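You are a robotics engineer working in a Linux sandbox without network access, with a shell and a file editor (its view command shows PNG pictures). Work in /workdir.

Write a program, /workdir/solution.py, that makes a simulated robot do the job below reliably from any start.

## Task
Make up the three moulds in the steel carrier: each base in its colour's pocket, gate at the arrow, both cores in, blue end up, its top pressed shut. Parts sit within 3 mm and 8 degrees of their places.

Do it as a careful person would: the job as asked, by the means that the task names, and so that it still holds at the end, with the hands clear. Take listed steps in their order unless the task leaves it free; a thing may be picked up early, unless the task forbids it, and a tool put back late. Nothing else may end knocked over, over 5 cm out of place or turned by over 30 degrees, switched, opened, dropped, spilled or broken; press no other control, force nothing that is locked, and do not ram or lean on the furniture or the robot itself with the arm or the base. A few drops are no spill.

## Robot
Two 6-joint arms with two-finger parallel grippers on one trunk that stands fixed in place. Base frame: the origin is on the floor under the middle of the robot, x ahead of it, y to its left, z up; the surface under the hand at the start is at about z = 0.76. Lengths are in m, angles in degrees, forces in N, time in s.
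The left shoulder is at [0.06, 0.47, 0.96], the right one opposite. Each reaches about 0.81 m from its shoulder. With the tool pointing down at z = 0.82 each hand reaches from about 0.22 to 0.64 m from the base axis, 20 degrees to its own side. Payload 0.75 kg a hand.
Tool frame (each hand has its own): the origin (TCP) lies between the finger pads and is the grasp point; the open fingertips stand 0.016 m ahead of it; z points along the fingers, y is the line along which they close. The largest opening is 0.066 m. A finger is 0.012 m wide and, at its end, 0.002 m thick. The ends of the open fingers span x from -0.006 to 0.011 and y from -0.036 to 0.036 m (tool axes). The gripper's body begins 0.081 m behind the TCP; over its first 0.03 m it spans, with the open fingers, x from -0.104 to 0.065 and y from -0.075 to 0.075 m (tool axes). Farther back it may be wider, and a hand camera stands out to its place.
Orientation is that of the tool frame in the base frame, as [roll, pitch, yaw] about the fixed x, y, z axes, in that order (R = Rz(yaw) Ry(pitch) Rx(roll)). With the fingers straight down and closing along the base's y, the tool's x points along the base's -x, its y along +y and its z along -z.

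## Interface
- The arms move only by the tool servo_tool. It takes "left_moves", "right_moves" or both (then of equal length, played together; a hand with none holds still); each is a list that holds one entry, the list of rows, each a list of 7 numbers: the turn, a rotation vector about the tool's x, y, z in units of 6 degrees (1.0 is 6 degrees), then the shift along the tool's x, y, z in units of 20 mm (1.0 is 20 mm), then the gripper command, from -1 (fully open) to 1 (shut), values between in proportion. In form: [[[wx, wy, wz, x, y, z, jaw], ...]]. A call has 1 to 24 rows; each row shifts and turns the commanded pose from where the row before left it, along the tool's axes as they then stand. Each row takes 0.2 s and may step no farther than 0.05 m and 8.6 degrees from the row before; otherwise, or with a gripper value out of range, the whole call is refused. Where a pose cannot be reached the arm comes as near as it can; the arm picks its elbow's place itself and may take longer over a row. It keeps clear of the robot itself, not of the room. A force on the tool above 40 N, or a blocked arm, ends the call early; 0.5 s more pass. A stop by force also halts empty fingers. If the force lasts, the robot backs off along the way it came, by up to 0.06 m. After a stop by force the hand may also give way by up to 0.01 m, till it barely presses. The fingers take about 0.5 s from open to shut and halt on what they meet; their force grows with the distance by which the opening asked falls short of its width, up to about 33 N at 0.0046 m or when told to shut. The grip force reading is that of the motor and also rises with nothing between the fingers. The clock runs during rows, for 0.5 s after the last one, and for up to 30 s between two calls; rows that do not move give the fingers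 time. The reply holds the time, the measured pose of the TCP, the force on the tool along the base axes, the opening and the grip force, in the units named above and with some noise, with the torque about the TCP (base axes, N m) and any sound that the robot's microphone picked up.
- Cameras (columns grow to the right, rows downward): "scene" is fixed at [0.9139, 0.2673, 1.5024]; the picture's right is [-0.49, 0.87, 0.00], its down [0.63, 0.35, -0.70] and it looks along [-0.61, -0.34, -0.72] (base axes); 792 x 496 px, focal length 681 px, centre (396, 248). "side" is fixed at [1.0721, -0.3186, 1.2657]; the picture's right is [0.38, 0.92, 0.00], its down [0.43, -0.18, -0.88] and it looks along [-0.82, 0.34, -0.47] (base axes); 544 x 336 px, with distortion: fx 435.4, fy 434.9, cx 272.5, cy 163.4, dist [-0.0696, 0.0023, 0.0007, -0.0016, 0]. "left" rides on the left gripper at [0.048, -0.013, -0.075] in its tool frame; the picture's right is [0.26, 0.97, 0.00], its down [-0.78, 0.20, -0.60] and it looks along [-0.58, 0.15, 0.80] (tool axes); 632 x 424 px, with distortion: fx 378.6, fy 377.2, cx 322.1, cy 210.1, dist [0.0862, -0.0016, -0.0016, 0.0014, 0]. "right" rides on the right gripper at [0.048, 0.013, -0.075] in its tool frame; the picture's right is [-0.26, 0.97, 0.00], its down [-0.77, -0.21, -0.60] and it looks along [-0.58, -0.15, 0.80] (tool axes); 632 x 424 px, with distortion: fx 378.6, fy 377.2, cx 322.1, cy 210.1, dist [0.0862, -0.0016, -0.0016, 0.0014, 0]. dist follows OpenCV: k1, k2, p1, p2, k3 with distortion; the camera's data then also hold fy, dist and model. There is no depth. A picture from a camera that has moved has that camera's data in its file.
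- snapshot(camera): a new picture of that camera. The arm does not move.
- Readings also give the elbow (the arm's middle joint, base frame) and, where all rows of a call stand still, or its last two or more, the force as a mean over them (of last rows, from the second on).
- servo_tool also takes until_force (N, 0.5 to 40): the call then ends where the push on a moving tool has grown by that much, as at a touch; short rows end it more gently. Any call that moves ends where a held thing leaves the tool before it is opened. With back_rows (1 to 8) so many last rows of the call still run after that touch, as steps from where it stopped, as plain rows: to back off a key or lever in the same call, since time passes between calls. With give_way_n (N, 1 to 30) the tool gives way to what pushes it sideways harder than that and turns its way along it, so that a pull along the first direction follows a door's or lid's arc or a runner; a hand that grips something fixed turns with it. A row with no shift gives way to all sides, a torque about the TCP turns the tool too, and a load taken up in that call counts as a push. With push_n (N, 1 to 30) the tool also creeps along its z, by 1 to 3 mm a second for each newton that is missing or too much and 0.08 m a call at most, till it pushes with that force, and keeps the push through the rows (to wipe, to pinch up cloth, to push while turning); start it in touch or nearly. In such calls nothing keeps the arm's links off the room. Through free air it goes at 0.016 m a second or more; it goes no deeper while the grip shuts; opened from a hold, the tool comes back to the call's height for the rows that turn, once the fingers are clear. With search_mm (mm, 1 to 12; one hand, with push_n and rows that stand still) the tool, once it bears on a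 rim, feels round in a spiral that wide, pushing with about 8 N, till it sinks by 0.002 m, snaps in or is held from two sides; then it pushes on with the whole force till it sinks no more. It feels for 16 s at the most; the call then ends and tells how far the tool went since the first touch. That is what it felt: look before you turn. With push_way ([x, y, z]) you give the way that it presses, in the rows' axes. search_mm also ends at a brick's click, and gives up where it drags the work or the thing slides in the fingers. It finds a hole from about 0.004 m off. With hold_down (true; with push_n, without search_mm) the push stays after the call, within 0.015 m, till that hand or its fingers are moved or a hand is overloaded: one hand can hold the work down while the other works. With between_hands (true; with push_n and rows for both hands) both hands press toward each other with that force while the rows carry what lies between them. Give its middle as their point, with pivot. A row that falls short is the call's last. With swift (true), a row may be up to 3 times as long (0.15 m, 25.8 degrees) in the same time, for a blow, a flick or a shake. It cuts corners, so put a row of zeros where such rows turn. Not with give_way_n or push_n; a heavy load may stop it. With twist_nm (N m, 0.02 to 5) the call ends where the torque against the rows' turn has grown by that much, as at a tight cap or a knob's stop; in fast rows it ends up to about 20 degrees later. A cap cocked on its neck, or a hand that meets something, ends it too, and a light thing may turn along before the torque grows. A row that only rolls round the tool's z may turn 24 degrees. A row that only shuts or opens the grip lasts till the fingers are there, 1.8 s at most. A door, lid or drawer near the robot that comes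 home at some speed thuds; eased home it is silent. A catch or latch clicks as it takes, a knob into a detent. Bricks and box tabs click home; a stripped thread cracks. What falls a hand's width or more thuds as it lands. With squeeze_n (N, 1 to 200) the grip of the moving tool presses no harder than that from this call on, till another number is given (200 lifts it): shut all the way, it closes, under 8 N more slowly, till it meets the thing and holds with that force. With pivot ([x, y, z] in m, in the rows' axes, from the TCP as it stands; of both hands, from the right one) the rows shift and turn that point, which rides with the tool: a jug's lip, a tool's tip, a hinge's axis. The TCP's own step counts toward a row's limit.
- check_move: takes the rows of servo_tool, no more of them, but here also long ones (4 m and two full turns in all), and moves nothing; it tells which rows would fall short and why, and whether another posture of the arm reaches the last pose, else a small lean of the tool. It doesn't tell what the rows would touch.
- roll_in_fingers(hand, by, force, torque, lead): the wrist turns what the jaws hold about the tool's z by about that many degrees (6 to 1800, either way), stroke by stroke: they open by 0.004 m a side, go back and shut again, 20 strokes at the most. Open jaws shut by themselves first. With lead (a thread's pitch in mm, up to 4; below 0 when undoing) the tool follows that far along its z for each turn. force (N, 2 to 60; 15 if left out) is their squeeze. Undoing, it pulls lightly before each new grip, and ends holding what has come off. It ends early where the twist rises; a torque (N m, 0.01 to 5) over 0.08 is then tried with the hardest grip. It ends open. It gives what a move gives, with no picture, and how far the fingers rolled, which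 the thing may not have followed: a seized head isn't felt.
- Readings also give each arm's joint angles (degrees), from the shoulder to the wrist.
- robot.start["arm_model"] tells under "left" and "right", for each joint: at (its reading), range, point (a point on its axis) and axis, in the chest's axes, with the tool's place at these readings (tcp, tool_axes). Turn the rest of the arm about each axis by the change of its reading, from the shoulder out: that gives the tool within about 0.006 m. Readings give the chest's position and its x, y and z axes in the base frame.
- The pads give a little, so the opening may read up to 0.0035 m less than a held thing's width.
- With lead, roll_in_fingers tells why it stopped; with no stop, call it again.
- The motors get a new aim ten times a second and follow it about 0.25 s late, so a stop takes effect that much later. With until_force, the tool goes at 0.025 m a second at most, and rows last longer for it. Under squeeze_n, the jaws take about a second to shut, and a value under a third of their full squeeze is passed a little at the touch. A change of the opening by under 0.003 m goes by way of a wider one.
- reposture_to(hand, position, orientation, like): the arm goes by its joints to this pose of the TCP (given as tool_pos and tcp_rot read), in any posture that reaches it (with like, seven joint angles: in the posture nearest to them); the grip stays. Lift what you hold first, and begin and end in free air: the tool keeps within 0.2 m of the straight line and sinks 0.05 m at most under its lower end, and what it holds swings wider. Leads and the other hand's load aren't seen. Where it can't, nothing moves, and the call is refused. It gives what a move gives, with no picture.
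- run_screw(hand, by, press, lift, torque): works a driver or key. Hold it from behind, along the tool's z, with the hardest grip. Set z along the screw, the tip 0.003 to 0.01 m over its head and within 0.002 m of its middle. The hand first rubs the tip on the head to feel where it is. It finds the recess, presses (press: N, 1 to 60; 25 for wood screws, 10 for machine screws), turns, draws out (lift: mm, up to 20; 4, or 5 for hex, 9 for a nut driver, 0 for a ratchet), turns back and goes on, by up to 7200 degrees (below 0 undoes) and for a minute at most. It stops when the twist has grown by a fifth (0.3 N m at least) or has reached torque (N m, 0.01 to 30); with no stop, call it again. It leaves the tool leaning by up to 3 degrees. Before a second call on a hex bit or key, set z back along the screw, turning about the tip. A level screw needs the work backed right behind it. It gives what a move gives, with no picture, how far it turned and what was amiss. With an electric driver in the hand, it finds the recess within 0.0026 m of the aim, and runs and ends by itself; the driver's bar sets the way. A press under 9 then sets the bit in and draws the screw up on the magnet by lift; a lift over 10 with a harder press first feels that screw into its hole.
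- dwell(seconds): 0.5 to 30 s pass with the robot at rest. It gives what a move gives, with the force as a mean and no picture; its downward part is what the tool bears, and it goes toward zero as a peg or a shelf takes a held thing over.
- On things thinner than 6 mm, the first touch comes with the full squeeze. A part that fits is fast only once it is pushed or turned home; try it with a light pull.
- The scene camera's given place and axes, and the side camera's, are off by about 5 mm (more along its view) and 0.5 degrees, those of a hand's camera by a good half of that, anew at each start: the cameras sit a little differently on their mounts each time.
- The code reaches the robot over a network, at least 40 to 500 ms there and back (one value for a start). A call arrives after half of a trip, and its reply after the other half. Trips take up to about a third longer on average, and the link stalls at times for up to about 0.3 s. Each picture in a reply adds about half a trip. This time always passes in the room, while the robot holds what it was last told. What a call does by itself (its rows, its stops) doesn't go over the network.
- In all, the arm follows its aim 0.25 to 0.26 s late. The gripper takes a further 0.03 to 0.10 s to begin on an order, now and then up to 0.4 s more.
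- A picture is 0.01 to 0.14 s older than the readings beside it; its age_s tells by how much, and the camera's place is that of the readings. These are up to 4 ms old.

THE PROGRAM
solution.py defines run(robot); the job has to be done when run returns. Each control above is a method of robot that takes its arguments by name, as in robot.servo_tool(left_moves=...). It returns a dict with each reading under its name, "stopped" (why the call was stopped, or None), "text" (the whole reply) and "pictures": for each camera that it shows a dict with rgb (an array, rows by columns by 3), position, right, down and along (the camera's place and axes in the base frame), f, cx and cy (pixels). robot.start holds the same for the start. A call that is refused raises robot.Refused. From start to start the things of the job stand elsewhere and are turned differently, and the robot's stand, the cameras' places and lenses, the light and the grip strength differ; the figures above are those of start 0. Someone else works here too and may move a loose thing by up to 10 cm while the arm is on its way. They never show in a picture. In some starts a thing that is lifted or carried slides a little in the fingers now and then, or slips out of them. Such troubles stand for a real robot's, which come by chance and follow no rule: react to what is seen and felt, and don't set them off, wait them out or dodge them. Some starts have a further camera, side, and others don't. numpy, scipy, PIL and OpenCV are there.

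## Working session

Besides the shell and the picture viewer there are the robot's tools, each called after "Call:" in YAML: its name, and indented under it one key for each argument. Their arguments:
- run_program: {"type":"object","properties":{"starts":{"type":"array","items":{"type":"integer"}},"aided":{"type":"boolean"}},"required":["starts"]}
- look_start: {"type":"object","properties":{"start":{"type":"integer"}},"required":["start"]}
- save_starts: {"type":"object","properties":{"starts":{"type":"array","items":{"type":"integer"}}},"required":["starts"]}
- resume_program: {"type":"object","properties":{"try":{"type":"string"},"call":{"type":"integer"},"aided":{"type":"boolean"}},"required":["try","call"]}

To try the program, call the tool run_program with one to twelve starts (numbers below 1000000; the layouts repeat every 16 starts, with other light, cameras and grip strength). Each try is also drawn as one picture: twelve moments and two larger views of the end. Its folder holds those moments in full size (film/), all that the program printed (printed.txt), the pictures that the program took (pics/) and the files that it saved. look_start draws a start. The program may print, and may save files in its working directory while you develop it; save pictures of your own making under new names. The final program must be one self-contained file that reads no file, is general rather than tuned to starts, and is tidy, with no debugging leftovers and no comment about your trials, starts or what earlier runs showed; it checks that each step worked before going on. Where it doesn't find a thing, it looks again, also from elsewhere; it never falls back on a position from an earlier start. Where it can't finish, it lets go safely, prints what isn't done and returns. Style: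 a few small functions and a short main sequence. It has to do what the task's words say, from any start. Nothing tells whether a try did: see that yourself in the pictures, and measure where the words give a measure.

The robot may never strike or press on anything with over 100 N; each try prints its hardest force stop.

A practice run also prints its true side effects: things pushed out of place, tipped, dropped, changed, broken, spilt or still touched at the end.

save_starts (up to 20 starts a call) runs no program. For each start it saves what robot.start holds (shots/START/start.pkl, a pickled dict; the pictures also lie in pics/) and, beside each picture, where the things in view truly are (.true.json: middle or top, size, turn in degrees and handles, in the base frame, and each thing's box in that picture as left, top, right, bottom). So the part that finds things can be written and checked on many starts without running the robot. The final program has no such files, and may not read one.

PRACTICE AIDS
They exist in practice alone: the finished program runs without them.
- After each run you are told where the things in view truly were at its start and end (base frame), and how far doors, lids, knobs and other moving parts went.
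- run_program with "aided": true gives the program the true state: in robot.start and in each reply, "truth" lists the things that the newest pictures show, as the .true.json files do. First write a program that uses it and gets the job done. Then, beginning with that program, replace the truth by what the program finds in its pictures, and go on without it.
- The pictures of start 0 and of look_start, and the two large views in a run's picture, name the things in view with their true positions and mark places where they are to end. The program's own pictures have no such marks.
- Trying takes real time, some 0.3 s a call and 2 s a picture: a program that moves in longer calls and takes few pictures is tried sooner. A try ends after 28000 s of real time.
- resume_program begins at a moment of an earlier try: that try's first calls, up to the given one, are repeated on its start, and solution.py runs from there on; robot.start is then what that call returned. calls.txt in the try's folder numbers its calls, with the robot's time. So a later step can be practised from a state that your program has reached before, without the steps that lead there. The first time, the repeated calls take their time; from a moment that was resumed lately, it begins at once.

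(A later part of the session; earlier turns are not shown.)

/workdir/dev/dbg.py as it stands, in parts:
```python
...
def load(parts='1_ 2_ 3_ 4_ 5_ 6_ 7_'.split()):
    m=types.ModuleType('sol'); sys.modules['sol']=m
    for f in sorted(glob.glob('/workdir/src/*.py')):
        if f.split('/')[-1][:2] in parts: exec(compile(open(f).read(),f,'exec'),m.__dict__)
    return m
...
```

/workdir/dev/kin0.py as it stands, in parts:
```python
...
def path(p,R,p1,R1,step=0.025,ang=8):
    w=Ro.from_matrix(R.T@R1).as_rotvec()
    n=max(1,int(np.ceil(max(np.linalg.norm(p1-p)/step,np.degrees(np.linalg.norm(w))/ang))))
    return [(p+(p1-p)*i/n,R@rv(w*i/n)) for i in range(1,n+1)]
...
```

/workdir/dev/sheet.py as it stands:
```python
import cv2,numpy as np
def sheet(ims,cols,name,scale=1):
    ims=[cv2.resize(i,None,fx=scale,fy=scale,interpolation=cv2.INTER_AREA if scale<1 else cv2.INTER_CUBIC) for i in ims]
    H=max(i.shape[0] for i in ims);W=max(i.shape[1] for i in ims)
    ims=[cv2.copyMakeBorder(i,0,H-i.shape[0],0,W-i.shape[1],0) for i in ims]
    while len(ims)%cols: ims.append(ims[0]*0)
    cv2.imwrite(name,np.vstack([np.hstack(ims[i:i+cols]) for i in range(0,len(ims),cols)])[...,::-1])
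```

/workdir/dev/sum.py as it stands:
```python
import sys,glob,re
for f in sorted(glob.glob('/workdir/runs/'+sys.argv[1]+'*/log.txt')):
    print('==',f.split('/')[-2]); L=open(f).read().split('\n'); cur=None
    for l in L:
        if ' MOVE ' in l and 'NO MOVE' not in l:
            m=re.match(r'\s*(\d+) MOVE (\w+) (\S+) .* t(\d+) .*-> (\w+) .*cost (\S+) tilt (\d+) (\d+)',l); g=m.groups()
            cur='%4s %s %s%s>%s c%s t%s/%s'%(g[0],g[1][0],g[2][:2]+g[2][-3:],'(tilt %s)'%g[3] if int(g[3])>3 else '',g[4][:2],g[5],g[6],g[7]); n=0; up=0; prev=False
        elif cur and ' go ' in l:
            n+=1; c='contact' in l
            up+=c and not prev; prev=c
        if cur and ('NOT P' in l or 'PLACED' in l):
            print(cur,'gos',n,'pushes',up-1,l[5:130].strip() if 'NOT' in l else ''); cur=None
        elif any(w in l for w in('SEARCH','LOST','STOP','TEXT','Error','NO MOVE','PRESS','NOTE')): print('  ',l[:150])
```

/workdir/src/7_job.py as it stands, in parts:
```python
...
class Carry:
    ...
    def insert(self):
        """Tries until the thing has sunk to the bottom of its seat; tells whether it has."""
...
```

Call:
run_program:
  starts: [17,18,19,21,22,23,24,27]
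  aided: true

```text
start 17: the program ran to its end; ended at 1928 s after 1289 calls; force stops 1, the hardest at 40 N; side effects: none; picture: runs/011_start17/film.png
truly, at the start (base frame, m): steel mould carrier middle [0.443, 0.195, 0.767], turned -89.0 degrees; pink mould base middle [0.332, 0.181, 0.774], turned -90.0 degrees; broad blue-tipped core middle [0.505, 0.026, 0.776], turned -139.0 degrees; narrow blue-tipped core middle [0.294, -0.037, 0.776], turned 83.0 degrees; brown mould base middle [0.324, 0.11, 0.774], turned -94.0 degrees; broad blue-tipped core middle [0.476, -0.065, 0.781], turned -90.0 degrees; narrow blue-tipped core middle [0.436, -0.065, 0.781], turned -90.0 degrees; purple mould base middle [0.441, 0.365, 0.774], turned 55.0 degrees; broad blue-tipped core middle [0.519, -0.171, 0.776], turned 24.0 degrees; narrow blue-tipped core middle [0.457, -0.185, 0.776], turned 120.0 degrees; pink mould top middle [0.391, -0.195, 0.77], turned 117.0 degrees; brown mould top middle [0.318, 0.041, 0.77], turned 80.0 degrees; purple mould top middle [0.428, 0.043, 0.77], turned -90.0 degrees; core stand middle [0.456, -0.065, 0.767], turned -90.0 degrees; bench scale tare button middle [0.584, -0.175, 0.779], slid to -0.0 (shut 0.0, open 0.002); rubber stamp middle [0.59, -0.29, 0.796], turned -84.0 degrees
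truly, at the end (base frame, m): steel mould carrier middle [0.444, 0.194, 0.767], turned -89.0 degrees; pink mould base middle [0.439, 0.268, 0.78], turned -89.0 degrees; broad blue-tipped core middle [0.447, 0.193, 0.79], turned 91.0 degrees; narrow blue-tipped core middle [0.426, 0.193, 0.79], turned -89.0 degrees; brown mould base middle [0.441, 0.194, 0.78], turned -89.0 degrees; broad blue-tipped core middle [0.446, 0.268, 0.79], turned 91.0 degrees; narrow blue-tipped core middle [0.321, 0.068, 0.784], turned -180.0 degrees; purple mould base middle [0.321, 0.082, 0.774], turned 0.0 degrees; broad blue-tipped core middle [0.321, 0.089, 0.784], turned 0.0 degrees; narrow blue-tipped core middle [0.424, 0.267, 0.79], turned -87.0 degrees; pink mould top middle [0.439, 0.268, 0.802], turned -88.0 degrees; brown mould top middle [0.441, 0.194, 0.802], turned -90.0 degrees; purple mould top middle [0.321, 0.082, 0.796], turned 0.0 degrees; rubber stamp middle [0.59, -0.29, 0.796], turned -84.0 degrees; talc tin lid middle [0.595, 0.25, 0.778], turned -90.0 degrees; core stand middle [0.454, -0.064, 0.767], turned -90.0 degrees
truly, parts that move: bench scale tare button slides from 0 (shut) to 2 (open) mm: -0 at the start, -0 to -0 on the way, -0 at the end
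Not done: no narrow core in the pink base; brown base not in its pocket; no broad core in the brown base; no narrow core in the brown base; brown top not pressed shut; purple base not in its pocket; no broad core in the purple base; no narrow core in the purple base; purple top not pressed shut
seated 3 cpu 125

start 18: the program ran to its end; ended at 1681 s after 925 calls; force stops 2, the hardest at 40 N; side effects: none; picture: runs/011_start18/film.png
truly, at the start (base frame, m): steel mould carrier middle [0.407, 0.102, 0.767], turned 83.0 degrees; pink mould base middle [0.267, 0.152, 0.774], turned -74.0 degrees; broad blue-tipped core middle [0.447, -0.074, 0.781], turned -95.0 degrees; narrow blue-tipped core middle [0.351, -0.055, 0.776], turned 48.0 degrees; brown mould base middle [0.289, 0.067, 0.774], turned -84.0 degrees; broad blue-tipped core middle [0.444, -0.114, 0.781], turned -95.0 degrees; narrow blue-tipped core middle [0.344, -0.145, 0.776], turned 98.0 degrees; purple mould base middle [0.27, 0.251, 0.774], turned 79.0 degrees; broad blue-tipped core middle [0.39, -0.234, 0.776], turned 48.0 degrees; narrow blue-tipped core middle [0.346, -0.197, 0.776], turned 174.0 degrees; pink mould top middle [0.286, -0.214, 0.77], turned 1.0 degrees; brown mould top middle [0.277, -0.031, 0.77], turned -81.0 degrees; purple mould top middle [0.264, -0.112, 0.77], turned -99.0 degrees; core stand middle [0.424, -0.112, 0.767], turned -95.0 degrees; wax ring middle [0.541, 0.04, 0.767], turned -104.0 degrees; wax ring middle [0.546, 0.081, 0.767], turned -82.0 degrees
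truly, at the end (base frame, m): steel mould carrier middle [0.407, 0.102, 0.767], turned 83.0 degrees; pink mould base middle [0.403, 0.027, 0.78], turned 83.0 degrees; broad blue-tipped core middle [0.415, 0.175, 0.79], turned -97.0 degrees; narrow blue-tipped core middle [0.427, 0.098, 0.79], turned -97.0 degrees; brown mould base middle [0.412, 0.101, 0.78], turned 83.0 degrees; broad blue-tipped core middle [0.406, 0.101, 0.79], turned -97.0 degrees; narrow blue-tipped core middle [0.418, 0.025, 0.79], turned -97.0 degrees; purple mould base middle [0.421, 0.174, 0.78], turned 83.0 degrees; broad blue-tipped core middle [0.397, 0.028, 0.79], turned -97.0 degrees; narrow blue-tipped core middle [0.436, 0.172, 0.79], turned -97.0 degrees; pink mould top middle [0.403, 0.027, 0.802], turned 84.0 degrees; brown mould top middle [0.412, 0.101, 0.802], turned 83.0 degrees; purple mould top middle [0.421, 0.174, 0.802], turned 82.0 degrees; rubber stamp middle [0.54, -0.34, 0.796], turned -84.0 degrees; core stand middle [0.423, -0.113, 0.767], turned -95.0 degrees; bench scale tare button middle [0.534, -0.225, 0.779], slid to -0.0 (shut 0.0, open 0.002)
truly, parts that move: bench scale tare button slides from 0 (shut) to 2 (open) mm: -0 at the start, -0 to -0 on the way, -0 at the end; power switch turns from 0 (shut) to 90 (open) degrees: 90 at the start, 90 to 90 on the way, 90 at the end
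Not done: no narrow core in the pink base; no broad core in the brown base; no narrow core in the brown base
seated 9 cpu 87

start 19: the program ran to its end; ended at 1989 s after 1404 calls; force stops 4, the hardest at 45 N; side effects: none; picture: runs/011_start19/film.png
truly, at the start (base frame, m): steel mould carrier middle [0.422, 0.131, 0.767], turned -91.0 degrees; pink mould base middle [0.324, 0.158, 0.774], turned 165.0 degrees; broad blue-tipped core middle [0.426, -0.075, 0.781], turned -90.0 degrees; narrow blue-tipped core middle [0.386, -0.075, 0.781], turned -90.0 degrees; brown mould base middle [0.319, 0.01, 0.774], turned -77.0 degrees; broad blue-tipped core middle [0.471, -0.088, 0.776], turned -71.0 degrees; narrow blue-tipped core middle [0.317, -0.066, 0.776], turned -75.0 degrees; purple mould base middle [0.279, 0.327, 0.774], turned -62.0 degrees; broad blue-tipped core middle [0.414, -0.229, 0.776], turned -79.0 degrees; narrow blue-tipped core middle [0.455, -0.22, 0.776], turned 156.0 degrees; pink mould top middle [0.289, -0.234, 0.77], turned 121.0 degrees; brown mould top middle [0.239, -0.024, 0.77], turned 8.0 degrees; purple mould top middle [0.306, -0.146, 0.77], turned -81.0 degrees; wax ring middle [0.541, 0.04, 0.767], turned -104.0 degrees; wax ring middle [0.546, 0.081, 0.767], turned -82.0 degrees; core stand middle [0.406, -0.115, 0.767], turned -90.0 degrees
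truly, at the end (base frame, m): steel mould carrier middle [0.423, 0.13, 0.767], turned -90.0 degrees; pink mould base middle [0.42, 0.204, 0.78], turned -90.0 degrees; broad blue-tipped core middle [0.427, 0.204, 0.79], turned 90.0 degrees; narrow blue-tipped core middle [0.404, 0.129, 0.79], turned 91.0 degrees; brown mould base middle [0.42, 0.13, 0.78], turned -90.0 degrees; broad blue-tipped core middle [0.425, 0.056, 0.79], turned 90.0 degrees; narrow blue-tipped core middle [0.405, 0.203, 0.79], turned -90.0 degrees; purple mould base middle [0.419, 0.056, 0.78], turned -90.0 degrees; broad blue-tipped core middle [0.426, 0.129, 0.79], turned 90.0 degrees; narrow blue-tipped core middle [0.404, 0.056, 0.79], turned -90.0 degrees; pink mould top middle [0.42, 0.204, 0.802], turned -91.0 degrees; brown mould top middle [0.42, 0.13, 0.802], turned -90.0 degrees; purple mould top middle [0.419, 0.056, 0.802], turned -90.0 degrees; core stand middle [0.405, -0.115, 0.767], turned -90.0 degrees; rubber stamp middle [0.54, -0.34, 0.796], turned -84.0 degrees; bench scale tare button middle [0.534, -0.225, 0.779], slid to -0.0 (shut 0.0, open 0.002)
truly, parts that move: bench scale tare button slides from 0 (shut) to 2 (open) mm: -0 at the start, -0 to -0 on the way, -0 at the end; power switch turns from 0 (shut) to 90 (open) degrees: 90 at the start, 90 to 90 on the way, 90 at the end
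Not done: no narrow core in the pink base; no broad core in the brown base; no narrow core in the brown base; brown top not pressed shut
seated 8 cpu 115

start 21: the program ran to its end; ended at 3183 s after 2156 calls; force stops 1, the hardest at 46 N; side effects: none; picture: runs/011_start21/film.png
truly, at the start (base frame, m): steel mould carrier middle [0.457, 0.038, 0.767], turned -98.0 degrees; pink mould base middle [0.326, 0.109, 0.774], turned 87.0 degrees; broad blue-tipped core middle [0.476, -0.125, 0.781], turned -90.0 degrees; narrow blue-tipped core middle [0.377, -0.133, 0.776], turned -147.0 degrees; brown mould base middle [0.332, 0.025, 0.774], turned -101.0 degrees; broad blue-tipped core middle [0.519, -0.126, 0.776], turned 107.0 degrees; narrow blue-tipped core middle [0.436, -0.165, 0.781], turned -90.0 degrees; purple mould base middle [0.375, 0.222, 0.774], turned 128.0 degrees; broad blue-tipped core middle [0.519, -0.205, 0.776], turned 167.0 degrees; narrow blue-tipped core middle [0.39, -0.196, 0.776], turned 29.0 degrees; pink mould top middle [0.416, -0.317, 0.77], turned 60.0 degrees; brown mould top middle [0.341, -0.067, 0.77], turned -18.0 degrees; purple mould top middle [0.316, -0.18, 0.77], turned -87.0 degrees; core stand middle [0.456, -0.165, 0.767], turned -90.0 degrees; wax ring middle [0.596, 0.031, 0.767], turned -82.0 degrees; wax ring middle [0.591, -0.01, 0.767], turned -104.0 degrees
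truly, at the end (base frame, m): steel mould carrier middle [0.459, 0.038, 0.767], turned -97.0 degrees; pink mould base middle [0.465, 0.111, 0.78], turned -97.0 degrees; broad blue-tipped core middle [0.346, 0.019, 0.784], turned -2.0 degrees; narrow blue-tipped core middle [0.441, 0.04, 0.79], turned -96.0 degrees; brown mould base middle [0.456, 0.038, 0.78], turned -97.0 degrees; broad blue-tipped core middle [0.462, 0.037, 0.79], turned -96.0 degrees; narrow blue-tipped core middle [0.345, -0.001, 0.784], turned -2.0 degrees; purple mould base middle [0.345, 0.013, 0.774], turned -2.0 degrees; broad blue-tipped core middle [0.471, 0.111, 0.79], turned -98.0 degrees; narrow blue-tipped core middle [0.45, 0.113, 0.79], turned -98.0 degrees; pink mould top middle [0.465, 0.111, 0.802], turned -97.0 degrees; brown mould top middle [0.456, 0.038, 0.803], turned -94.0 degrees; purple mould top middle [0.345, 0.013, 0.796], turned 0.0 degrees; emergency stop middle [0.555, 0.413, 1.057], slid to 0.0 (shut 0.0, open 0.007); core stand middle [0.456, -0.165, 0.767], turned -90.0 degrees; bench scale tare button middle [0.584, -0.275, 0.779], slid to -0.0 (shut 0.0, open 0.002)
truly, parts that move: emergency stop slides from 0 (shut) to 7 (open) mm: 0 at the start, 0 to 0 on the way, 0 at the end; bench scale tare button slides from 0 (shut) to 2 (open) mm: -0 at the start, -0 to -0 on the way, -0 at the end; power switch turns from 0 (shut) to 90 (open) degrees: 90 at the start, 90 to 90 on the way, 90 at the end
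Not done: brown base not in its pocket; no broad core in the brown base; no narrow core in the brown base; brown top not pressed shut; no broad core in the purple base; purple top not pressed shut
seated 6 cpu 195

start 22: the program ran to its end; ended at 2222 s after 1501 calls; force stops 3, the hardest at 41 N; side effects: none; picture: runs/011_start22/film.png
truly, at the start (base frame, m): steel mould carrier middle [0.45, 0.081, 0.767], turned -85.0 degrees; pink mould base middle [0.335, 0.168, 0.774], turned -95.0 degrees; broad blue-tipped core middle [0.476, -0.075, 0.781], turned -90.0 degrees; narrow blue-tipped core middle [0.396, -0.08, 0.776], turned 153.0 degrees; brown mould base middle [0.325, 0.072, 0.774], turned -94.0 degrees; broad blue-tipped core middle [0.513, -0.126, 0.776], turned 27.0 degrees; narrow blue-tipped core middle [0.436, -0.115, 0.781], turned -90.0 degrees; purple mould base middle [0.431, 0.307, 0.774], turned -73.0 degrees; broad blue-tipped core middle [0.489, -0.239, 0.776], turned -118.0 degrees; narrow blue-tipped core middle [0.38, -0.179, 0.776], turned 54.0 degrees; pink mould top middle [0.351, -0.261, 0.77], turned -88.0 degrees; brown mould top middle [0.323, -0.012, 0.77], turned -76.0 degrees; purple mould top middle [0.313, -0.096, 0.77], turned -92.0 degrees; core stand middle [0.456, -0.115, 0.767], turned -90.0 degrees; wax ring middle [0.596, 0.081, 0.767], turned -82.0 degrees; wax ring middle [0.591, 0.04, 0.767], turned -104.0 degrees
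truly, at the end (base frame, m): steel mould carrier middle [0.451, 0.08, 0.767], turned -84.0 degrees; pink mould base middle [0.441, 0.152, 0.78], turned -84.0 degrees; broad blue-tipped core middle [0.46, 0.006, 0.79], turned -84.0 degrees; narrow blue-tipped core middle [0.432, 0.077, 0.79], turned 95.0 degrees; brown mould base middle [0.448, 0.079, 0.78], turned -84.0 degrees; broad blue-tipped core middle [0.454, 0.079, 0.79], turned 95.0 degrees; narrow blue-tipped core middle [0.44, 0.004, 0.79], turned -84.0 degrees; purple mould base middle [0.455, 0.005, 0.78], turned -84.0 degrees; broad blue-tipped core middle [0.447, 0.152, 0.79], turned -85.0 degrees; narrow blue-tipped core middle [0.426, 0.15, 0.79], turned -84.0 degrees; pink mould top middle [0.441, 0.152, 0.802], turned -84.0 degrees; brown mould top middle [0.448, 0.079, 0.802], turned -85.0 degrees; purple mould top middle [0.455, 0.005, 0.802], turned -84.0 degrees; core stand middle [0.456, -0.115, 0.767], turned -90.0 degrees; rubber stamp middle [0.59, -0.34, 0.796], turned -84.0 degrees; bench scale tare button middle [0.584, -0.225, 0.779], slid to -0.0 (shut 0.0, open 0.002)
truly, parts that move: bench scale tare button slides from 0 (shut) to 2 (open) mm: -0 at the start, -0 to -0 on the way, -0 at the end; power switch turns from 0 (shut) to 90 (open) degrees: 90 at the start, 90 to 90 on the way, 90 at the end
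Not done: no broad core in the brown base; no narrow core in the brown base; no narrow core in the purple base
seated 9 cpu 123

start 23: the program crashed; ended at 1576 s after 1034 calls; force stops 0; side effects: mc pink is still touched; picture: runs/011_start23/film.png
truly, at the start (base frame, m): steel mould carrier middle [0.442, 0.149, 0.767], turned -93.0 degrees; pink mould base middle [0.329, 0.234, 0.774], turned -106.0 degrees; broad blue-tipped core middle [0.46, 0.006, 0.776], turned 101.0 degrees; narrow blue-tipped core middle [0.436, -0.025, 0.781], turned -90.0 degrees; brown mould base middle [0.318, 0.109, 0.774], turned -97.0 degrees; broad blue-tipped core middle [0.52, -0.068, 0.776], turned -150.0 degrees; narrow blue-tipped core middle [0.436, -0.065, 0.781], turned -90.0 degrees; purple mould base middle [0.36, 0.328, 0.774], turned 74.0 degrees; broad blue-tipped core middle [0.497, -0.163, 0.776], turned -154.0 degrees; narrow blue-tipped core middle [0.321, -0.166, 0.776], turned 67.0 degrees; pink mould top middle [0.373, -0.237, 0.77], turned -178.0 degrees; brown mould top middle [0.331, 0.027, 0.77], turned -92.0 degrees; purple mould top middle [0.312, -0.09, 0.77], turned -89.0 degrees; wax ring middle [0.596, 0.131, 0.767], turned -82.0 degrees; wax ring middle [0.591, 0.09, 0.767], turned -104.0 degrees; talc tin lid middle [0.595, 0.25, 0.778], turned -90.0 degrees
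truly, at the end (base frame, m): steel mould carrier middle [0.443, 0.147, 0.767], turned -93.0 degrees; pink mould base middle [0.318, -0.023, 0.853], turned 0.0 degrees; broad blue-tipped core middle [0.317, -0.018, 0.863], turned 0.0 degrees; narrow blue-tipped core middle [0.424, 0.15, 0.797], turned -83.0 degrees; brown mould base middle [0.437, 0.154, 0.787], turned -83.0 degrees; broad blue-tipped core middle [0.442, 0.073, 0.79], turned 87.0 degrees; narrow blue-tipped core middle [0.421, 0.074, 0.79], turned -90.0 degrees; purple mould base middle [0.436, 0.073, 0.78], turned -93.0 degrees; broad blue-tipped core middle [0.444, 0.153, 0.797], turned 97.0 degrees; narrow blue-tipped core middle [0.317, -0.038, 0.862], turned 180.0 degrees; pink mould top middle [0.299, 0.079, 0.783], turned -7.0 degrees; brown mould top middle [0.444, 0.112, 0.817], turned 111.0 degrees; purple mould top middle [0.436, 0.073, 0.803], turned -90.0 degrees; core stand middle [0.455, -0.066, 0.767], turned -90.0 degrees; wax ring middle [0.591, 0.09, 0.767], turned -104.0 degrees; steel ring tray middle [0.6, 0.08, 0.768], turned -88.0 degrees
truly, parts that move: power switch turns from 0 (shut) to 90 (open) degrees: 90 at the start, 90 to 90 on the way, 90 at the end; emergency stop slides from 0 (shut) to 7 (open) mm: 0 at the start, 0 to 0 on the way, 0 at the end; bench scale tare button slides from 0 (shut) to 2 (open) mm: -0 at the start, -0 to -0 on the way, -0 at the end; top unit drawer slides from 0 (shut) to 370 (open) mm: -0 at the start, -0 to -0 on the way, -0 at the end
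 line 9, in d
    return '%s/%s %s y%.0f t%.0f s%.2f%s'%(t.kind,t.colour[:2],(t.middle-[0,0,S.TABLE])*1000,np.degrees(np.arctan2(t.T[1,0],t.T[0,0])),np.degrees(np.arccos(np.clip(t.T[2,2],-1,1))),t.score,' in '+t.holder.colour if t.holder else ' sunk'*(t.seen_from>S.TABLE))
                                                                                                                                                                                                                                     ~~~~~~~^^~~~~~~~~~~~~~~~~~~~~
TypeError: can't multiply sequence by non-int of type 'numpy.bool'

Traceback (most recent call last):
  File "solution.py", line 3, in run
    def run(robot): hook.run(robot)
                    ~~~~~~~~^^^^^^^
  File "/workdir/dev/hook.py", line 85, in run
    for t in st['B'].things: S.P('END',S.d(t))
                                       ~~~^^^
  File "/workdir/dev/hook.py", line 9, in d
    return '%s/%s %s y%.0f t%.0f s%.2f%s'%(t.kind,t.colour[:2],(t.middle-[0,0,S.TABLE])*1000,np.degrees(np.arctan2(t.T[1,0],t.T[0,0])),np.degrees(np.arccos(np.clip(t.T[2,2],-1,1))),t.score,' in '+t.holder.colour if t.holder else ' sunk'*(t.seen_from>S.TABLE))
                                                                                                                                                                                                                                     ~~~~~~~^^~~~~~~~~~~~~~~~~~~~~
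TypeError: can't multiply sequence by non-int of type 'numpy.bool'

start 24: the program ran to its end; ended at 1567 s after 855 calls; force stops 0; side effects: none; picture: runs/011_start24/film.png
truly, at the start (base frame, m): steel mould carrier middle [0.451, 0.136, 0.767], turned -89.0 degrees; pink mould base middle [0.326, 0.21, 0.774], turned 167.0 degrees; broad blue-tipped core middle [0.476, -0.025, 0.781], turned -90.0 degrees; narrow blue-tipped core middle [0.436, -0.025, 0.781], turned -90.0 degrees; brown mould base middle [0.325, 0.119, 0.774], turned 72.0 degrees; broad blue-tipped core middle [0.514, -0.015, 0.776], turned 125.0 degrees; narrow blue-tipped core middle [0.436, -0.065, 0.781], turned -90.0 degrees; purple mould base middle [0.303, 0.349, 0.774], turned -90.0 degrees; broad blue-tipped core middle [0.514, -0.148, 0.776], turned 57.0 degrees; narrow blue-tipped core middle [0.31, -0.106, 0.776], turned -49.0 degrees; pink mould top middle [0.43, -0.233, 0.77], turned -15.0 degrees; brown mould top middle [0.326, 0.034, 0.77], turned -78.0 degrees; purple mould top middle [0.333, -0.049, 0.77], turned -94.0 degrees; core stand middle [0.456, -0.065, 0.767], turned -90.0 degrees; bench scale tare button middle [0.584, -0.175, 0.779], slid to -0.0 (shut 0.0, open 0.002); rubber stamp middle [0.59, -0.29, 0.796], turned -84.0 degrees
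truly, at the end (base frame, m): steel mould carrier middle [0.451, 0.136, 0.767], turned -89.0 degrees; pink mould base middle [0.446, 0.21, 0.78], turned -89.0 degrees; broad blue-tipped core middle [0.456, 0.061, 0.79], turned -89.0 degrees; narrow blue-tipped core middle [0.431, 0.209, 0.79], turned -89.0 degrees; brown mould base middle [0.448, 0.135, 0.78], turned -89.0 degrees; broad blue-tipped core middle [0.454, 0.135, 0.79], turned 92.0 degrees; narrow blue-tipped core middle [0.435, 0.061, 0.79], turned -89.0 degrees; purple mould base middle [0.45, 0.061, 0.78], turned -89.0 degrees; broad blue-tipped core middle [0.452, 0.21, 0.79], turned 91.0 degrees; narrow blue-tipped core middle [0.433, 0.135, 0.79], turned -89.0 degrees; pink mould top middle [0.446, 0.21, 0.802], turned -88.0 degrees; brown mould top middle [0.448, 0.135, 0.802], turned -88.0 degrees; purple mould top middle [0.45, 0.061, 0.803], turned -86.0 degrees; rubber stamp middle [0.59, -0.29, 0.796], turned -84.0 degrees; talc tin lid middle [0.595, 0.25, 0.778], turned -90.0 degrees; core stand middle [0.456, -0.065, 0.767], turned -90.0 degrees
truly, parts that move: bench scale tare button slides from 0 (shut) to 2 (open) mm: -0 at the start, -0 to -0 on the way, -0 at the end; power switch turns from 0 (shut) to 90 (open) degrees: 90 at the start, 90 to 90 on the way, 90 at the end; top unit drawer slides from 0 (shut) to 370 (open) mm: -0 at the start, -0 to -0 on the way, -0 at the end
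Not done: no narrow core in the brown base
seated 11 cpu 88

start 27: the program ran to its end; ended at 1522 s after 907 calls; force stops 3, the hardest at 40 N; side effects: none; picture: runs/011_start27/film.png
truly, at the start (base frame, m): steel mould carrier middle [0.411, 0.083, 0.767], turned -92.0 degrees; pink mould base middle [0.311, 0.181, 0.774], turned -1.0 degrees; broad blue-tipped core middle [0.469, -0.093, 0.776], turned -104.0 degrees; narrow blue-tipped core middle [0.386, -0.075, 0.781], turned -90.0 degrees; brown mould base middle [0.275, 0.057, 0.774], turned -92.0 degrees; broad blue-tipped core middle [0.426, -0.115, 0.781], turned -90.0 degrees; narrow blue-tipped core middle [0.386, -0.115, 0.781], turned -90.0 degrees; purple mould base middle [0.322, 0.282, 0.774], turned -64.0 degrees; broad blue-tipped core middle [0.47, -0.221, 0.776], turned 145.0 degrees; narrow blue-tipped core middle [0.419, -0.191, 0.766], turned 161.0 degrees; pink mould top middle [0.29, -0.202, 0.77], turned 145.0 degrees; brown mould top middle [0.287, -0.014, 0.77], turned -76.0 degrees; purple mould top middle [0.288, -0.107, 0.77], turned -106.0 degrees; rubber stamp middle [0.54, -0.34, 0.796], turned -84.0 degrees; bench scale tare button middle [0.534, -0.225, 0.779], slid to -0.0 (shut 0.0, open 0.002); core stand middle [0.406, -0.115, 0.767], turned -90.0 degrees
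truly, at the end (base frame, m): steel mould carrier middle [0.411, 0.082, 0.767], turned -92.0 degrees; pink mould base middle [0.41, 0.156, 0.78], turned -92.0 degrees; broad blue-tipped core middle [0.417, 0.155, 0.79], turned 88.0 degrees; narrow blue-tipped core middle [0.393, 0.082, 0.79], turned -92.0 degrees; brown mould base middle [0.408, 0.082, 0.78], turned -92.0 degrees; broad blue-tipped core middle [0.411, 0.008, 0.79], turned -92.0 degrees; narrow blue-tipped core middle [0.39, 0.009, 0.79], turned 89.0 degrees; purple mould base middle [0.405, 0.008, 0.78], turned -92.0 degrees; broad blue-tipped core middle [0.414, 0.082, 0.79], turned -92.0 degrees; narrow blue-tipped core middle [0.395, 0.157, 0.79], turned 88.0 degrees; pink mould top middle [0.41, 0.156, 0.802], turned -92.0 degrees; brown mould top middle [0.408, 0.082, 0.802], turned -91.0 degrees; purple mould top middle [0.405, 0.008, 0.802], turned -92.0 degrees; power switch middle [0.495, 0.472, 0.964], turned to 90.0 degrees (shut 0.0, open 90.0); rubber stamp middle [0.54, -0.34, 0.796], turned -84.0 degrees; core stand middle [0.405, -0.115, 0.767], turned -90.0 degrees
truly, parts that move: bench scale tare button slides from 0 (shut) to 2 (open) mm: -0 at the start, -0 to -0 on the way, -0 at the end; power switch turns from 0 (shut) to 90 (open) degrees: 90 at the start, 90 to 90 on the way, 90 at the end; heat key slides from 0 (shut) to 2 (open) mm: -0 at the start, -0 to -0 on the way, -0 at the end; zero key slides from 0 (shut) to 2 (open) mm: -0 at the start, -0 to -0 on the way, -0 at the end
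Not done: no broad core in the brown base; no narrow core in the brown base; no broad core in the purple base
seated 9 cpu 125
```

```bash
cd /workdir; sed -i "s/' sunk'\*(t.seen_from>S.TABLE)/' sunk'*bool(t.seen_from>S.TABLE)/" dev/hook.py; for s in 17 21 23; do python3 dev/sum.py 011_start$s | grep -v SEARCH | cut -c1-135 | awk 'NR==1||/to\/|NOT|LOST|STOP|PRESS|TEXT|tilt/' | head -24; done
```

```text
== 011_start17
    875     LOST narrow/bl [ 422.6  193.8   31. ] y-89 t4 s0.00 in brown
    875     LOST broad/bl [ 444.2  193.6   30.3] y-89 t3 s0.00 in brown
 832 l to/br>br c1.31 t0/2 gos 21 pushes 1 
    957   PRESS brown True 
   1189   NOTE set_down instead
1009 l to/pu>pu c1.35 t0/2 gos 127 pushes 9 NOT PLACED top/pu [315.7 -10.7  37.4] y0 t1 s0.81 [  -2.    -2.5   89.4  128.7 -124.4    1.
   1412   NOTE set_down instead
1262 l to/pu>pu c1.09 t1/1 gos 104 pushes 9 NOT PLACED top/pu [ 317.9   81.3   37.8] y0 t1 s0.81 [  -1.    -1.1   89.4   35.3 -122.4   
   1443     LOST broad/bl [ 446.6  119.3   28.7] y-89 t0 s0.00 in purple
   1523    STOP stopped in row 5 (right hand): the held thing left the tool; the commanded pose is now the measured one
1494 r to/pi>sp c2.70 t0/0 gos 16 pushes 1 NOT PLACED top/pi [341.1 -94.3  16.5] y-150 t0 s0.98 [ 0.1  0.2 -0.1 -0.8  0.8  6.5] TRUE ti
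   1574    STOP stopped in row 20 (left hand): the force on the tool passed its limit at 40 N (the readings are from after the stop); t
   1635     LOST narrow/bl [ 423.2  268.2   36.6] y-88 t7 s0.00 in pink
1593 l to/pi>pi c1.31 t15/9 gos 21 pushes 1 
   1662     LOST narrow/bl [ 425.6  120.7   36.1] y-89 t1 s0.00 in purple
   1662     LOST top/br [ 439.   198.1   46. ] y-91 t3 s0.08 in brown
   1669     LOST base/br [ 438.6  197.7   21.6] y-89 t3 s0.05 in steel
   1678     LOST base/pu [ 440.2  120.1   25.1] y-89 t1 s0.22 in steel
   1715   PRESS pink True 
   1881     LOST top/pu [ 325.2   90.2   49.1] y-0 t1 s0.15
== 011_start21
    259   NOTE set_down instead
 188 l ba/pu>st c2.54 t20/20 gos 37 pushes 2 NOT PLACED base/pu [ 323.1   53.1   13.5] y-0 t1 s0.90 [  -0.2   -0.5   97.5  -70.3 -133.3
   1045   NOTE set_down instead
 820 r to/pu>pu c1.42 t5/4 gos 147 pushes 9 NOT PLACED top/pu [ 340.9   32.3   36.3] y1 t1 s0.79 [   0.9   -0.7   98.5  -51.  -115.9   
   1274   NOTE set_down instead
1071 r to/pu>pu c1.17 t5/5 gos 133 pushes 9 NOT PLACED top/pu [ 367.4 -246.7   36.1] y0 t1 s0.79 [  0.5  -1.5  97.6 222.7 -54.8   2. ] 
   1433   NOTE set_down instead
1289 r to/pu>pu c1.88 t25/24 gos 87 pushes 9 NOT PLACED top/pu [ 320.8   17.9   36.6] y1 t1 s0.84 [   0.6   -1.8   98.   -33.6 -135.2  
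   1579   NOTE set_down instead
1458 r to/pu>pu c2.05 t5/4 gos 78 pushes 9 NOT PLACED top/pu [ 318.8 -145.1   35.7] y0 t1 s0.78 [   0.7   -2.1   97.1  128.7 -119.8    
   1694   NOTE set_down instead
1594 r to/pu>pu c2.28 t31/29 gos 67 pushes 9 NOT PLACED top/pu [454.8 -31.8  50.3] y-97 t1 s0.97 [ 1.1 -0.4 -0.4 -0.5  1.1 15.2] TRUE t
1705 l to/br>sp c2.67 t10/10 gos 15 pushes 1 
   1826     LOST narrow/bl [ 440.7   39.3   31.8] y-98 t2 s0.00 in brown
   1826     LOST broad/bl [ 461.3   36.7   32.1] y-98 t2 s0.00 in brown
1752 l to/br>br c2.06 t5/5 gos 34 pushes 1 NOT PLACED top/br [ 457.4   37.4   44.3] y-97 t3 s0.87 [ 0.1  0.2  0.1 -1.4  1.9  0.7] TRUE 
   1850     LOST base/br [ 455.9   39.3   20. ] y-97 t2 s0.27 in steel
1874 r to/pi>sp c2.43 t0/0 gos 14 pushes 1 
   2104   NOTE set_down instead
1985 l to/pi>pi c1.33 t0/1 gos 74 pushes 9 NOT PLACED top/pi [345.3 -12.7  10.8] y-0 t0 s1.00 [  -0.9   -0.5   96.9  135.1 -101.3  -35.
   2133     LOST top/br [ 443.1   38.8   60. ] y-98 t1 s0.33
2178 l to/pi>pi c1.08 t0/2 gos 24 pushes 1 
   2244     LOST top/br [ 457.1   40.3   44.2] y-97 t0 s0.30
== 011_start23
    608     LOST narrow/bl [ 425.7  150.3   33.4] y-92 t1 s0.00 in brown
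 571 l to/br>br c1.32 t0/1 gos 19 pushes 1 
    672   PRESS brown True 
 727 l to/pu>pu c1.95 t15/16 gos 7 pushes 0 NOT PICKED
 812 l to/pu>pu c1.86 t20/21 gos 18 pushes 1 
    909   PRESS purple False 
    999   PRESS purple True 
1067 r to/pi>sp c2.37 t0/0 gos 17 pushes 1 
   1260   NOTE set_down instead
1161 l to/pi>pi c1.34 t0/2 gos 66 pushes 9 NOT PLACED top/pi [ 317.9   68.2   35. ] y-0 t1 s0.93 [  -2.3   -2.1   92.3  159.1 -120.1   
   1303     LOST narrow/bl [ 431.9  222.7   27.6] y-93 t2 s0.00 in pink
   1309     LOST broad/bl [ 448.5  146.8   30.8] y-93 t1 s0.00 in brown
   1309     LOST top/br [ 441.6  147.7   41.8] y-93 t1 s0.11 in brown
   1311     LOST base/br [ 441.7  148.    20.1] y-93 t1 s0.06 in steel
   1344     LOST broad/bl [ 452.6  221.7   28. ] y-92 t2 s0.00 in pink
   1352     LOST base/pi [ 445.9  221.6   17.1] y-93 t2 s0.00 in steel
   1361     LOST top/pi [ 317.9   68.2   35. ] y-0 t1 s0.34
   1568   NOTE set_down instead
       if t not in B.things: P('    LOST',d(t))
```

```bash
cd /workdir; awk '$1>=1035 && $1<=1105' runs/011_start17/log.txt | grep -v "  look" | cut -c1-150 | head -48; awk '$1>=1574 && $1<=1574' runs/011_start17/log.txt | cut -c1-330;  awk '$1>=1560 && $1<=1592' runs/011_start17/log.txt | cut -c1-170
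```

```text
1036     go l z69.0 err [ 0.6  2.8 -1.6] 0.5 F [ 1.8 -0.8  1. ] w45.2 
1037     go l z69.0 err [-1.1  1.2 -2.6] 0.4 F [ 4.8 -3.2 -3.1] w45.2 
1038     go l z69.0 err [ 1.  -1.1  0.6] 0.3 F [ 0.1  0.9 -4.3] w45.2 
1039     go l z69.0 err [ 0.9  0.5  1.7] 0.4 F [ 1.9 -2.3 -3. ] w45.2 
1040     go l z69.0 err [-1.9 -1.  -2. ] 0.3 F [-6.8  6.6  0. ] w45.2 
1040     held 0.98 [-0. -0. -0.] [-0.  0.  0.]
1040     miss [ 0.2  0.1 -0.1 -1.  -1.6 14.6] TRUE tilt 3 yaw -89.0 z 55 rel [-1. -3.] est [ 0.3 -3.3] z 55.3
1042     go l z69.0 err [-0.8  0.4 -1.3] 0.4 F [ 2.3 -2.  -4.2] w45.2 
1043     go l z69.0 err [ 0.6  0.5  1. ] 0.1 F [ 8.7 -7.  -1.9] w45.2 
1044     go l z69.0 err [-0.8 -0.1 -0.4] 0.2 F [-7.5  6.6 -1.3] w45.2 
1045     go l z69.0 err [-0.4  0.1  0.1] 0.2 F [ 7.  -5.5 -2.3] w45.2 
1045     held 0.98 [ 0. -0. -0.] [ 0.  0.  0.]
1045     miss [ 0.3 -0.   0.   0.7 -0.7 17. ] TRUE tilt 3 yaw -89.0 z 58 rel [ 0. -2.] est [ 2.  -2.3] z 57.7
1047     go l z69.0 err [ 0.   0.6  0.6] 0.2 F [ 4.6 -6.  -3.3] w45.2 
1048     go l z69.0 err [-0.9 -0.4  0.9] 0.1 F [ 1.6 -0.8 -4.4] w45.2 
1049     go l z69.0 err [ 1.2 -0.5  0.9] 0.5 F [ 0.8 -1.8  2.3] w45.2 
1050     go l z69.0 err [ 0.2 -0.2 -0.2] 0.3 F [-2.   1.7  0.7] w45.2 
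1050     held 0.98 [ 0.  0. -0.] [-0. -0.  0.]
1050     miss [ 0.1 -0.1  0.3  1.2 -0.7 16.6] TRUE tilt 3 yaw -88.0 z 57 rel [ 1. -2.] est [ 2.6 -2.3] z 57.3
1052     go l z69.0 err [ 0.6 -0.5  0.4] 0.3 F [ 7.3 -7.1 -2.2] w45.2 
1053     go l z69.0 err [ 0.4 -0.3  1. ] 0.2 F [ 6.6 -6.3 -3.4] w45.2 
1053     held 0.98 [ 0.  0.  0.] [ 0. -0. -0.]
1053     miss [-0.2 -0.1  0.2  1.6 -1.2 17.9] TRUE tilt 2 yaw -88.0 z 58 rel [ 1. -2.] est [ 2.9 -2.8] z 58.6
1054     go l z63.9 err [ 0.3  0.5  0.4] 0.2 F [-4.9  3.7  3.5] w45.2 contact
1056     go l z58.3 err [ 0.5 -0.3  5.6] 0.0 F [-2.1  2.5  9. ] w45.2 contact
1056     held 0.98 [-0. -0. -0.] [-0.  0.  0.]
1056     miss [ 0.  -0.1  0.1  1.7 -1.2 11.7] TRUE tilt 3 yaw -89.0 z 52 rel [ 1. -2.] est [ 3.  -2.8] z 52.4
1058     go l z57.7 err [ 0.1 -0.1  1.8] 0.2 F [ 0.8 -1.   2.3] w45.2 contact
1059     go l z53.5 err [-0.  -0.   2.3] 0.2 F [ 0.1  1.1  3.7] w45.2 contact
1060     go l z49.8 err [ 0.2 -0.2  5.6] 0.2 F [-1.1  2.2  9. ] w45.2 contact
1060     held 0.98 [-0. -0.  0.] [-0.1  0.  -0. ]
1060     miss [ 0.2  0.1 -0.2  1.3 -0.7  3.3] TRUE tilt 3 yaw -89.0 z 44 rel [ 1. -2.] est [ 2.6 -2.3] z 44.0
1062     go l z49.3 err [ 0.6 -0.   5. ] 0.3 F [-0.7  1.2 14.4] w45.2 contact
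1062     held 0.98 [-0.1 -0.  -0. ] [-0.3  0.   0. ]
1062     miss [ 0.2  0.3 -0.2  1.  -0.5  2.2] TRUE tilt 3 yaw -89.0 z 43 rel [ 1. -2.] est [ 2.4 -2.1] z 42.8
1064     go l z68.9 err [-0.3  0.9 -2.9] 0.3 F [ 7.6 -5.7 -4.2] w45.2 
1065     go l z68.9 err [-0.5  1.  -0.7] 0.5 F [ 0.1  1.3 -5.1] w45.2 
1066     go l z68.9 err [ 1.2 -0.9  1.6] 0.4 F [ 1.5 -1.2 -4.4] w45.2 
1067     go l z68.9 err [-0.7 -0.3 -0.9] 0.2 F [ 8.2 -8.1 -4. ] w45.2 
1068     go l z68.9 err [ 0.9  2.5 -1. ] 0.6 F [-6.4  6.1 -1.4] w45.2 
1068     held 0.98 [ 0.  0.  0.] [ 0.  0.  0.]
1068     miss [ 0.5  0.2 -0.3  1.9  2.  15.8] TRUE tilt 3 yaw -89.0 z 56 rel [ 0. -1.] est [ 3.3  0.3] z 56.5
1069     go l z68.9 err [ 0.3  1.4 -0.8] 0.4 F [ 0.3  0.5 -3.8] w45.2 
1071     go l z68.9 err [ 0.6  0.9 -0. ] 0.3 F [ 0.6  0.7 -5.1] w45.2 
1072     go l z68.9 err [ 0.3  0.2  0.4] 0.1 F [ 1.1 -0.7 -4. ] w45.2 
1072     held 0.96 [ 0.  0. -0.] [ 0. -0.  0.]
1072     miss [ 0.1  0.1  0.1  1.3 -0.7 17.6] TRUE tilt 3 yaw -89.0 z 58 rel [ 0. -1.] est [ 2.6 -2.3] z 58.2
1073     go l z68.9 err [ 0.6 -0.7  1.1] 0.1 F [ 4.6 -5.  -3.4] w45.2 
1574    STOP stopped in row 20 (left hand): the force on the tool passed its limit at 40 N (the readings are from after the stop); the commanded pose is now the measured one
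1574     go l z210.0 err [-13.1 -22.9   4.5] 4.5 F [ 4.8 -1.1  2.2] w66.1 
1574   look 313 cast 0.61[ 1.3  0.9  1.5]
1574 SEARCH ['blue'] 0.300 0.480 0.21
1561     go r z220.0 err [-0.6  0.2  0.8] 0.1 F [ 3.7  2.5  0.6] w65.9 
1564     go l z210.0 err [-2.3 -0.4 -0.7] 0.3 F [ 5.2 -3.2  1. ] w66.1 
1564   look 311 
1564 SEARCH ['blue'] 0.560 -0.360 0.21
1566     go r z190.4 err [-1.4  1.5 -2.1] 0.5 F [-5.5 -1.6  0. ] w65.9 
1566   look 312 
1566 SEARCH ['blue'] 0.560 0.360 0.21
1569     go r z220.0 err [ 0.1 -0.7  0.3] 0.4 F [ 4.7  3.3  0.8] w65.9 
1574    STOP stopped in row 20 (left hand): the force on the tool passed its limit at 40 N (the readings are from after the stop); the commanded pose is now the measured 
1574     go l z210.0 err [-13.1 -22.9   4.5] 4.5 F [ 4.8 -1.1  2.2] w66.1 
1574   look 313 cast 0.61[ 1.3  0.9  1.5]
1574 SEARCH ['blue'] 0.300 0.480 0.21
1584     go l z210.0 err [ 1.   2.  -0.6] 0.4 F [ 4.1 -1.1  0.7] w66.1 
1584   look 314 
1584 SEARCH ['blue'] 0.300 -0.480 0.21
1588     go l z220.0 err [ 5.9  0.5  0.5] 0.7 F [-3.2  2.5 -3. ] w66.1 
```

```bash
cd /workdir; for f in runs/011*/log.txt; do grep -B3 -A1 "STOP" $f | grep -v "  look\|held 0\| go r z220\| go l z220\|^--" | cut -c1-100 | grep "SEARCH\|STOP\|MOVE\|contact" | sed 's/stopped in row//;s/the force on the tool passed its limit/FORCE/' | cut -c1-60 | tr '\n' '|' ; echo; done
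python3 - <<'E'
import json,glob
for s in range(16):
    d={}
    for f in glob.glob(f'/workdir/shots/{s}/pics/*.true.json'):
        for t in json.load(open(f))['things']: d[t['name']]=t
    if s==0: print(list(d))
    print(s,{k[:9]:d[k]['centre'] for k in d if any(w in k for w in('emerg','power','heat key','talc tin lid','purple mould base','injector','vulcan'))})
E
awk '$1>=215 && $1<=259' runs/011_start21/log.txt | grep -v "  look" | cut -c1-130 | tail -14; grep "MOVE left base/pu" runs/011_start21/log.txt | cut -c1-200
```

```text
1523    STOP  5 (right hand): the held thing left the tool; |1566 SEARCH ['blue'] 0.560 0.360 0.21|1574    STOP  20 (left hand): FORCE at 40 N (the read|
1266 SEARCH ['blue'] 0.560 0.360 0.21|1271    STOP  8 (left hand): FORCE at 40 N (the readi|1580 SEARCH ['blue'] 0.560 0.360 0.21|1586    STOP  13 (left hand): FORCE at 40 N (the read|
1321 SEARCH ['blue'] 0.560 0.360 0.21|1327    STOP  10 (left hand): FORCE at 40 N (the read|1327 SEARCH ['blue'] 0.300 0.480 0.21|1330    STOP  7 (left hand): FORCE at 40 N (the readi|1727 SEARCH ['blue'] 0.560 0.360 0.21|1734    STOP  15 (left hand): FORCE at 45 N (the read|1953 SEARCH ['blue'] 0.560 0.360 0.21|1960    STOP  8 (left hand): FORCE at 40 N (the readi|
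2649 SEARCH ['brown', 'blue'] 0.560 0.360 0.21|2655    STOP  8 (left hand): FORCE at 46 N (the readi|
1467 SEARCH ['blue'] 0.560 0.360 0.21|1474    STOP  16 (left hand): FORCE at 40 N (the read|1814 SEARCH ['blue'] 0.560 0.360 0.21|1820    STOP  11 (left hand): FORCE at 40 N (the read|2112 NO MOVE|2112 SEARCH ['blue'] 0.560 0.360 0.21|2118    STOP  11 (left hand): FORCE at 41 N (the read|


1130 SEARCH ['blue'] 0.560 0.360 0.21|1136    STOP  10 (left hand): FORCE at 40 N (the read|1136 SEARCH ['blue'] 0.300 0.480 0.21|1140    STOP  12 (left hand): the arm was blocked (hand on s|1428 SEARCH ['blue'] 0.560 0.360 0.21|1434    STOP  12 (left hand): FORCE at 40 N (the read|1434 SEARCH ['blue'] 0.300 0.480 0.21|1436    STOP  5 (left hand): FORCE at 40 N (the readi|
['steel mould carrier', 'pink mould base', 'broad blue-tipped core', 'narrow blue-tipped core', 'brown mould base', 'purple mould base', 'pink mould top', 'brown mould top', 'purple mould top', 'core stand', 'bench scale tare button']
0 {'purple mo': [0.389, 0.263, 0.774]}
1 {'purple mo': [0.441, 0.365, 0.774]}
2 {'purple mo': [0.27, 0.251, 0.774]}
3 {'purple mo': [0.279, 0.327, 0.774]}
4 {'purple mo': [0.398, 0.367, 0.774]}
5 {'purple mo': [0.375, 0.222, 0.774]}
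6 {'purple mo': [0.431, 0.307, 0.774]}
7 {'purple mo': [0.36, 0.328, 0.774]}
8 {'purple mo': [0.303, 0.349, 0.774]}
9 {'purple mo': [0.345, 0.378, 0.774]}
10 {'purple mo': [0.342, 0.283, 0.774], 'talc tin ': [0.545, 0.2, 0.778]}
11 {'purple mo': [0.322, 0.282, 0.774]}
12 {'purple mo': [0.341, 0.276, 0.774], 'talc tin ': [0.595, 0.25, 0.778]}
13 {'purple mo': [0.319, 0.362, 0.774], 'talc tin ': [0.545, 0.2, 0.778]}
14 {'purple mo': [0.458, 0.357, 0.774]}
15 {'purple mo': [0.442, 0.406, 0.774]}
 251     go l z28.9 err [-0.5 -1.   5.7] 0.2 F [-3.2 -0.8 11.4] w45.2 contact
 251     held 0.66 [ 1.5  0.4  0.4] [ 6.2 -1.3 -0.3]
 251     miss [-2.2 -6.1 -0.3  1.9 -0.7  3. ] TRUE tilt 7 yaw -98.0 z 24 rel [-13. -73.] est [-13.1 -73.1] z 22.4
 254     go l z29.6 err [-1.9 -0.3  3.8] 0.9 F [-5.2  6.8  0.4] w45.2 contact
 254     held 0.77 [ 0.  -0.2 -0.4] [-0.3  0.6  0. ]
 254     miss [ 0.1 -0.1 -0.3 -0.9  0.1  1.7] TRUE tilt 1 yaw -98.0 z 22 rel [-14. -73.] est [-14.5 -72.8] z 21.2
 256     go l z29.2 err [-1.6 -0.5  3.3] 0.3 F [-3.5  2.7  2.1] w45.2 contact
 256     held 0.76 [ 0.  -0.1 -0. ] [ 0.   0.2 -0. ]
 256     miss [ 0.1  0.1 -0.2 -0.6 -0.1  0.3] TRUE tilt 1 yaw -97.0 z 21 rel [-14. -73.] est [-14.2 -72.9] z 19.8
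 258     go l z43.2 err [ 0.  -1.   4.6] 0.4 F [  6.4 -10.2  -2.9] w45.2 
 259     go l z43.2 err [-0.2 -0.3  1.1] 0.1 F [-1.7  3.5  1.1] w45.2 
 259     held 0.78 [-0.1  0.1  0.2] [ 0.1 -0.2  0. ]
 259     miss [-0.1 -0.1  0.   1.   0.4 12.3] TRUE tilt 1 yaw -97.0 z 33 rel [-12. -72.] est [-12.7 -72.3] z 31.8
 259   NOTE set_down instead
 188 MOVE left base/pu [ 377.7  223.5   12.2] y128 t0 s0.93 -> steel [446.1 -34.2] cost 2.54 tilt 20 20 w46 q [-59. -16.  29.  20.  66. 128.] cpu 0.5
```

```bash
cd /workdir; python3 -c "
import sys;sys.path.insert(0,'dev')
from sheet import sheet;import cv2,glob
fs=sorted(glob.glob('runs/011_start17/pics/*left.png'));import json
import numpy as np
best=[f for f in fs if np.linalg.norm(np.array(json.load(open(f[:-3]+'json'))['position'])[:2]-[.5,.36])<.12 and json.load(open(f[:-3]+'json'))['position'][2]>1.0]
print(best[-4:])
sheet([cv2.imread(f)[...,::-1] for f in ['shots/5/pics/000_scene.png','shots/9/pics/000_scene.png']+glob.glob('shots/[0-9]/pics/000_side.png')[:2]],2,'v/z.png',.8)"
```

```text
['runs/011_start17/pics/1125_left.png', 'runs/011_start17/pics/1131_left.png', 'runs/011_start17/pics/1146_left.png', 'runs/011_start17/pics/1192_left.png']
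```

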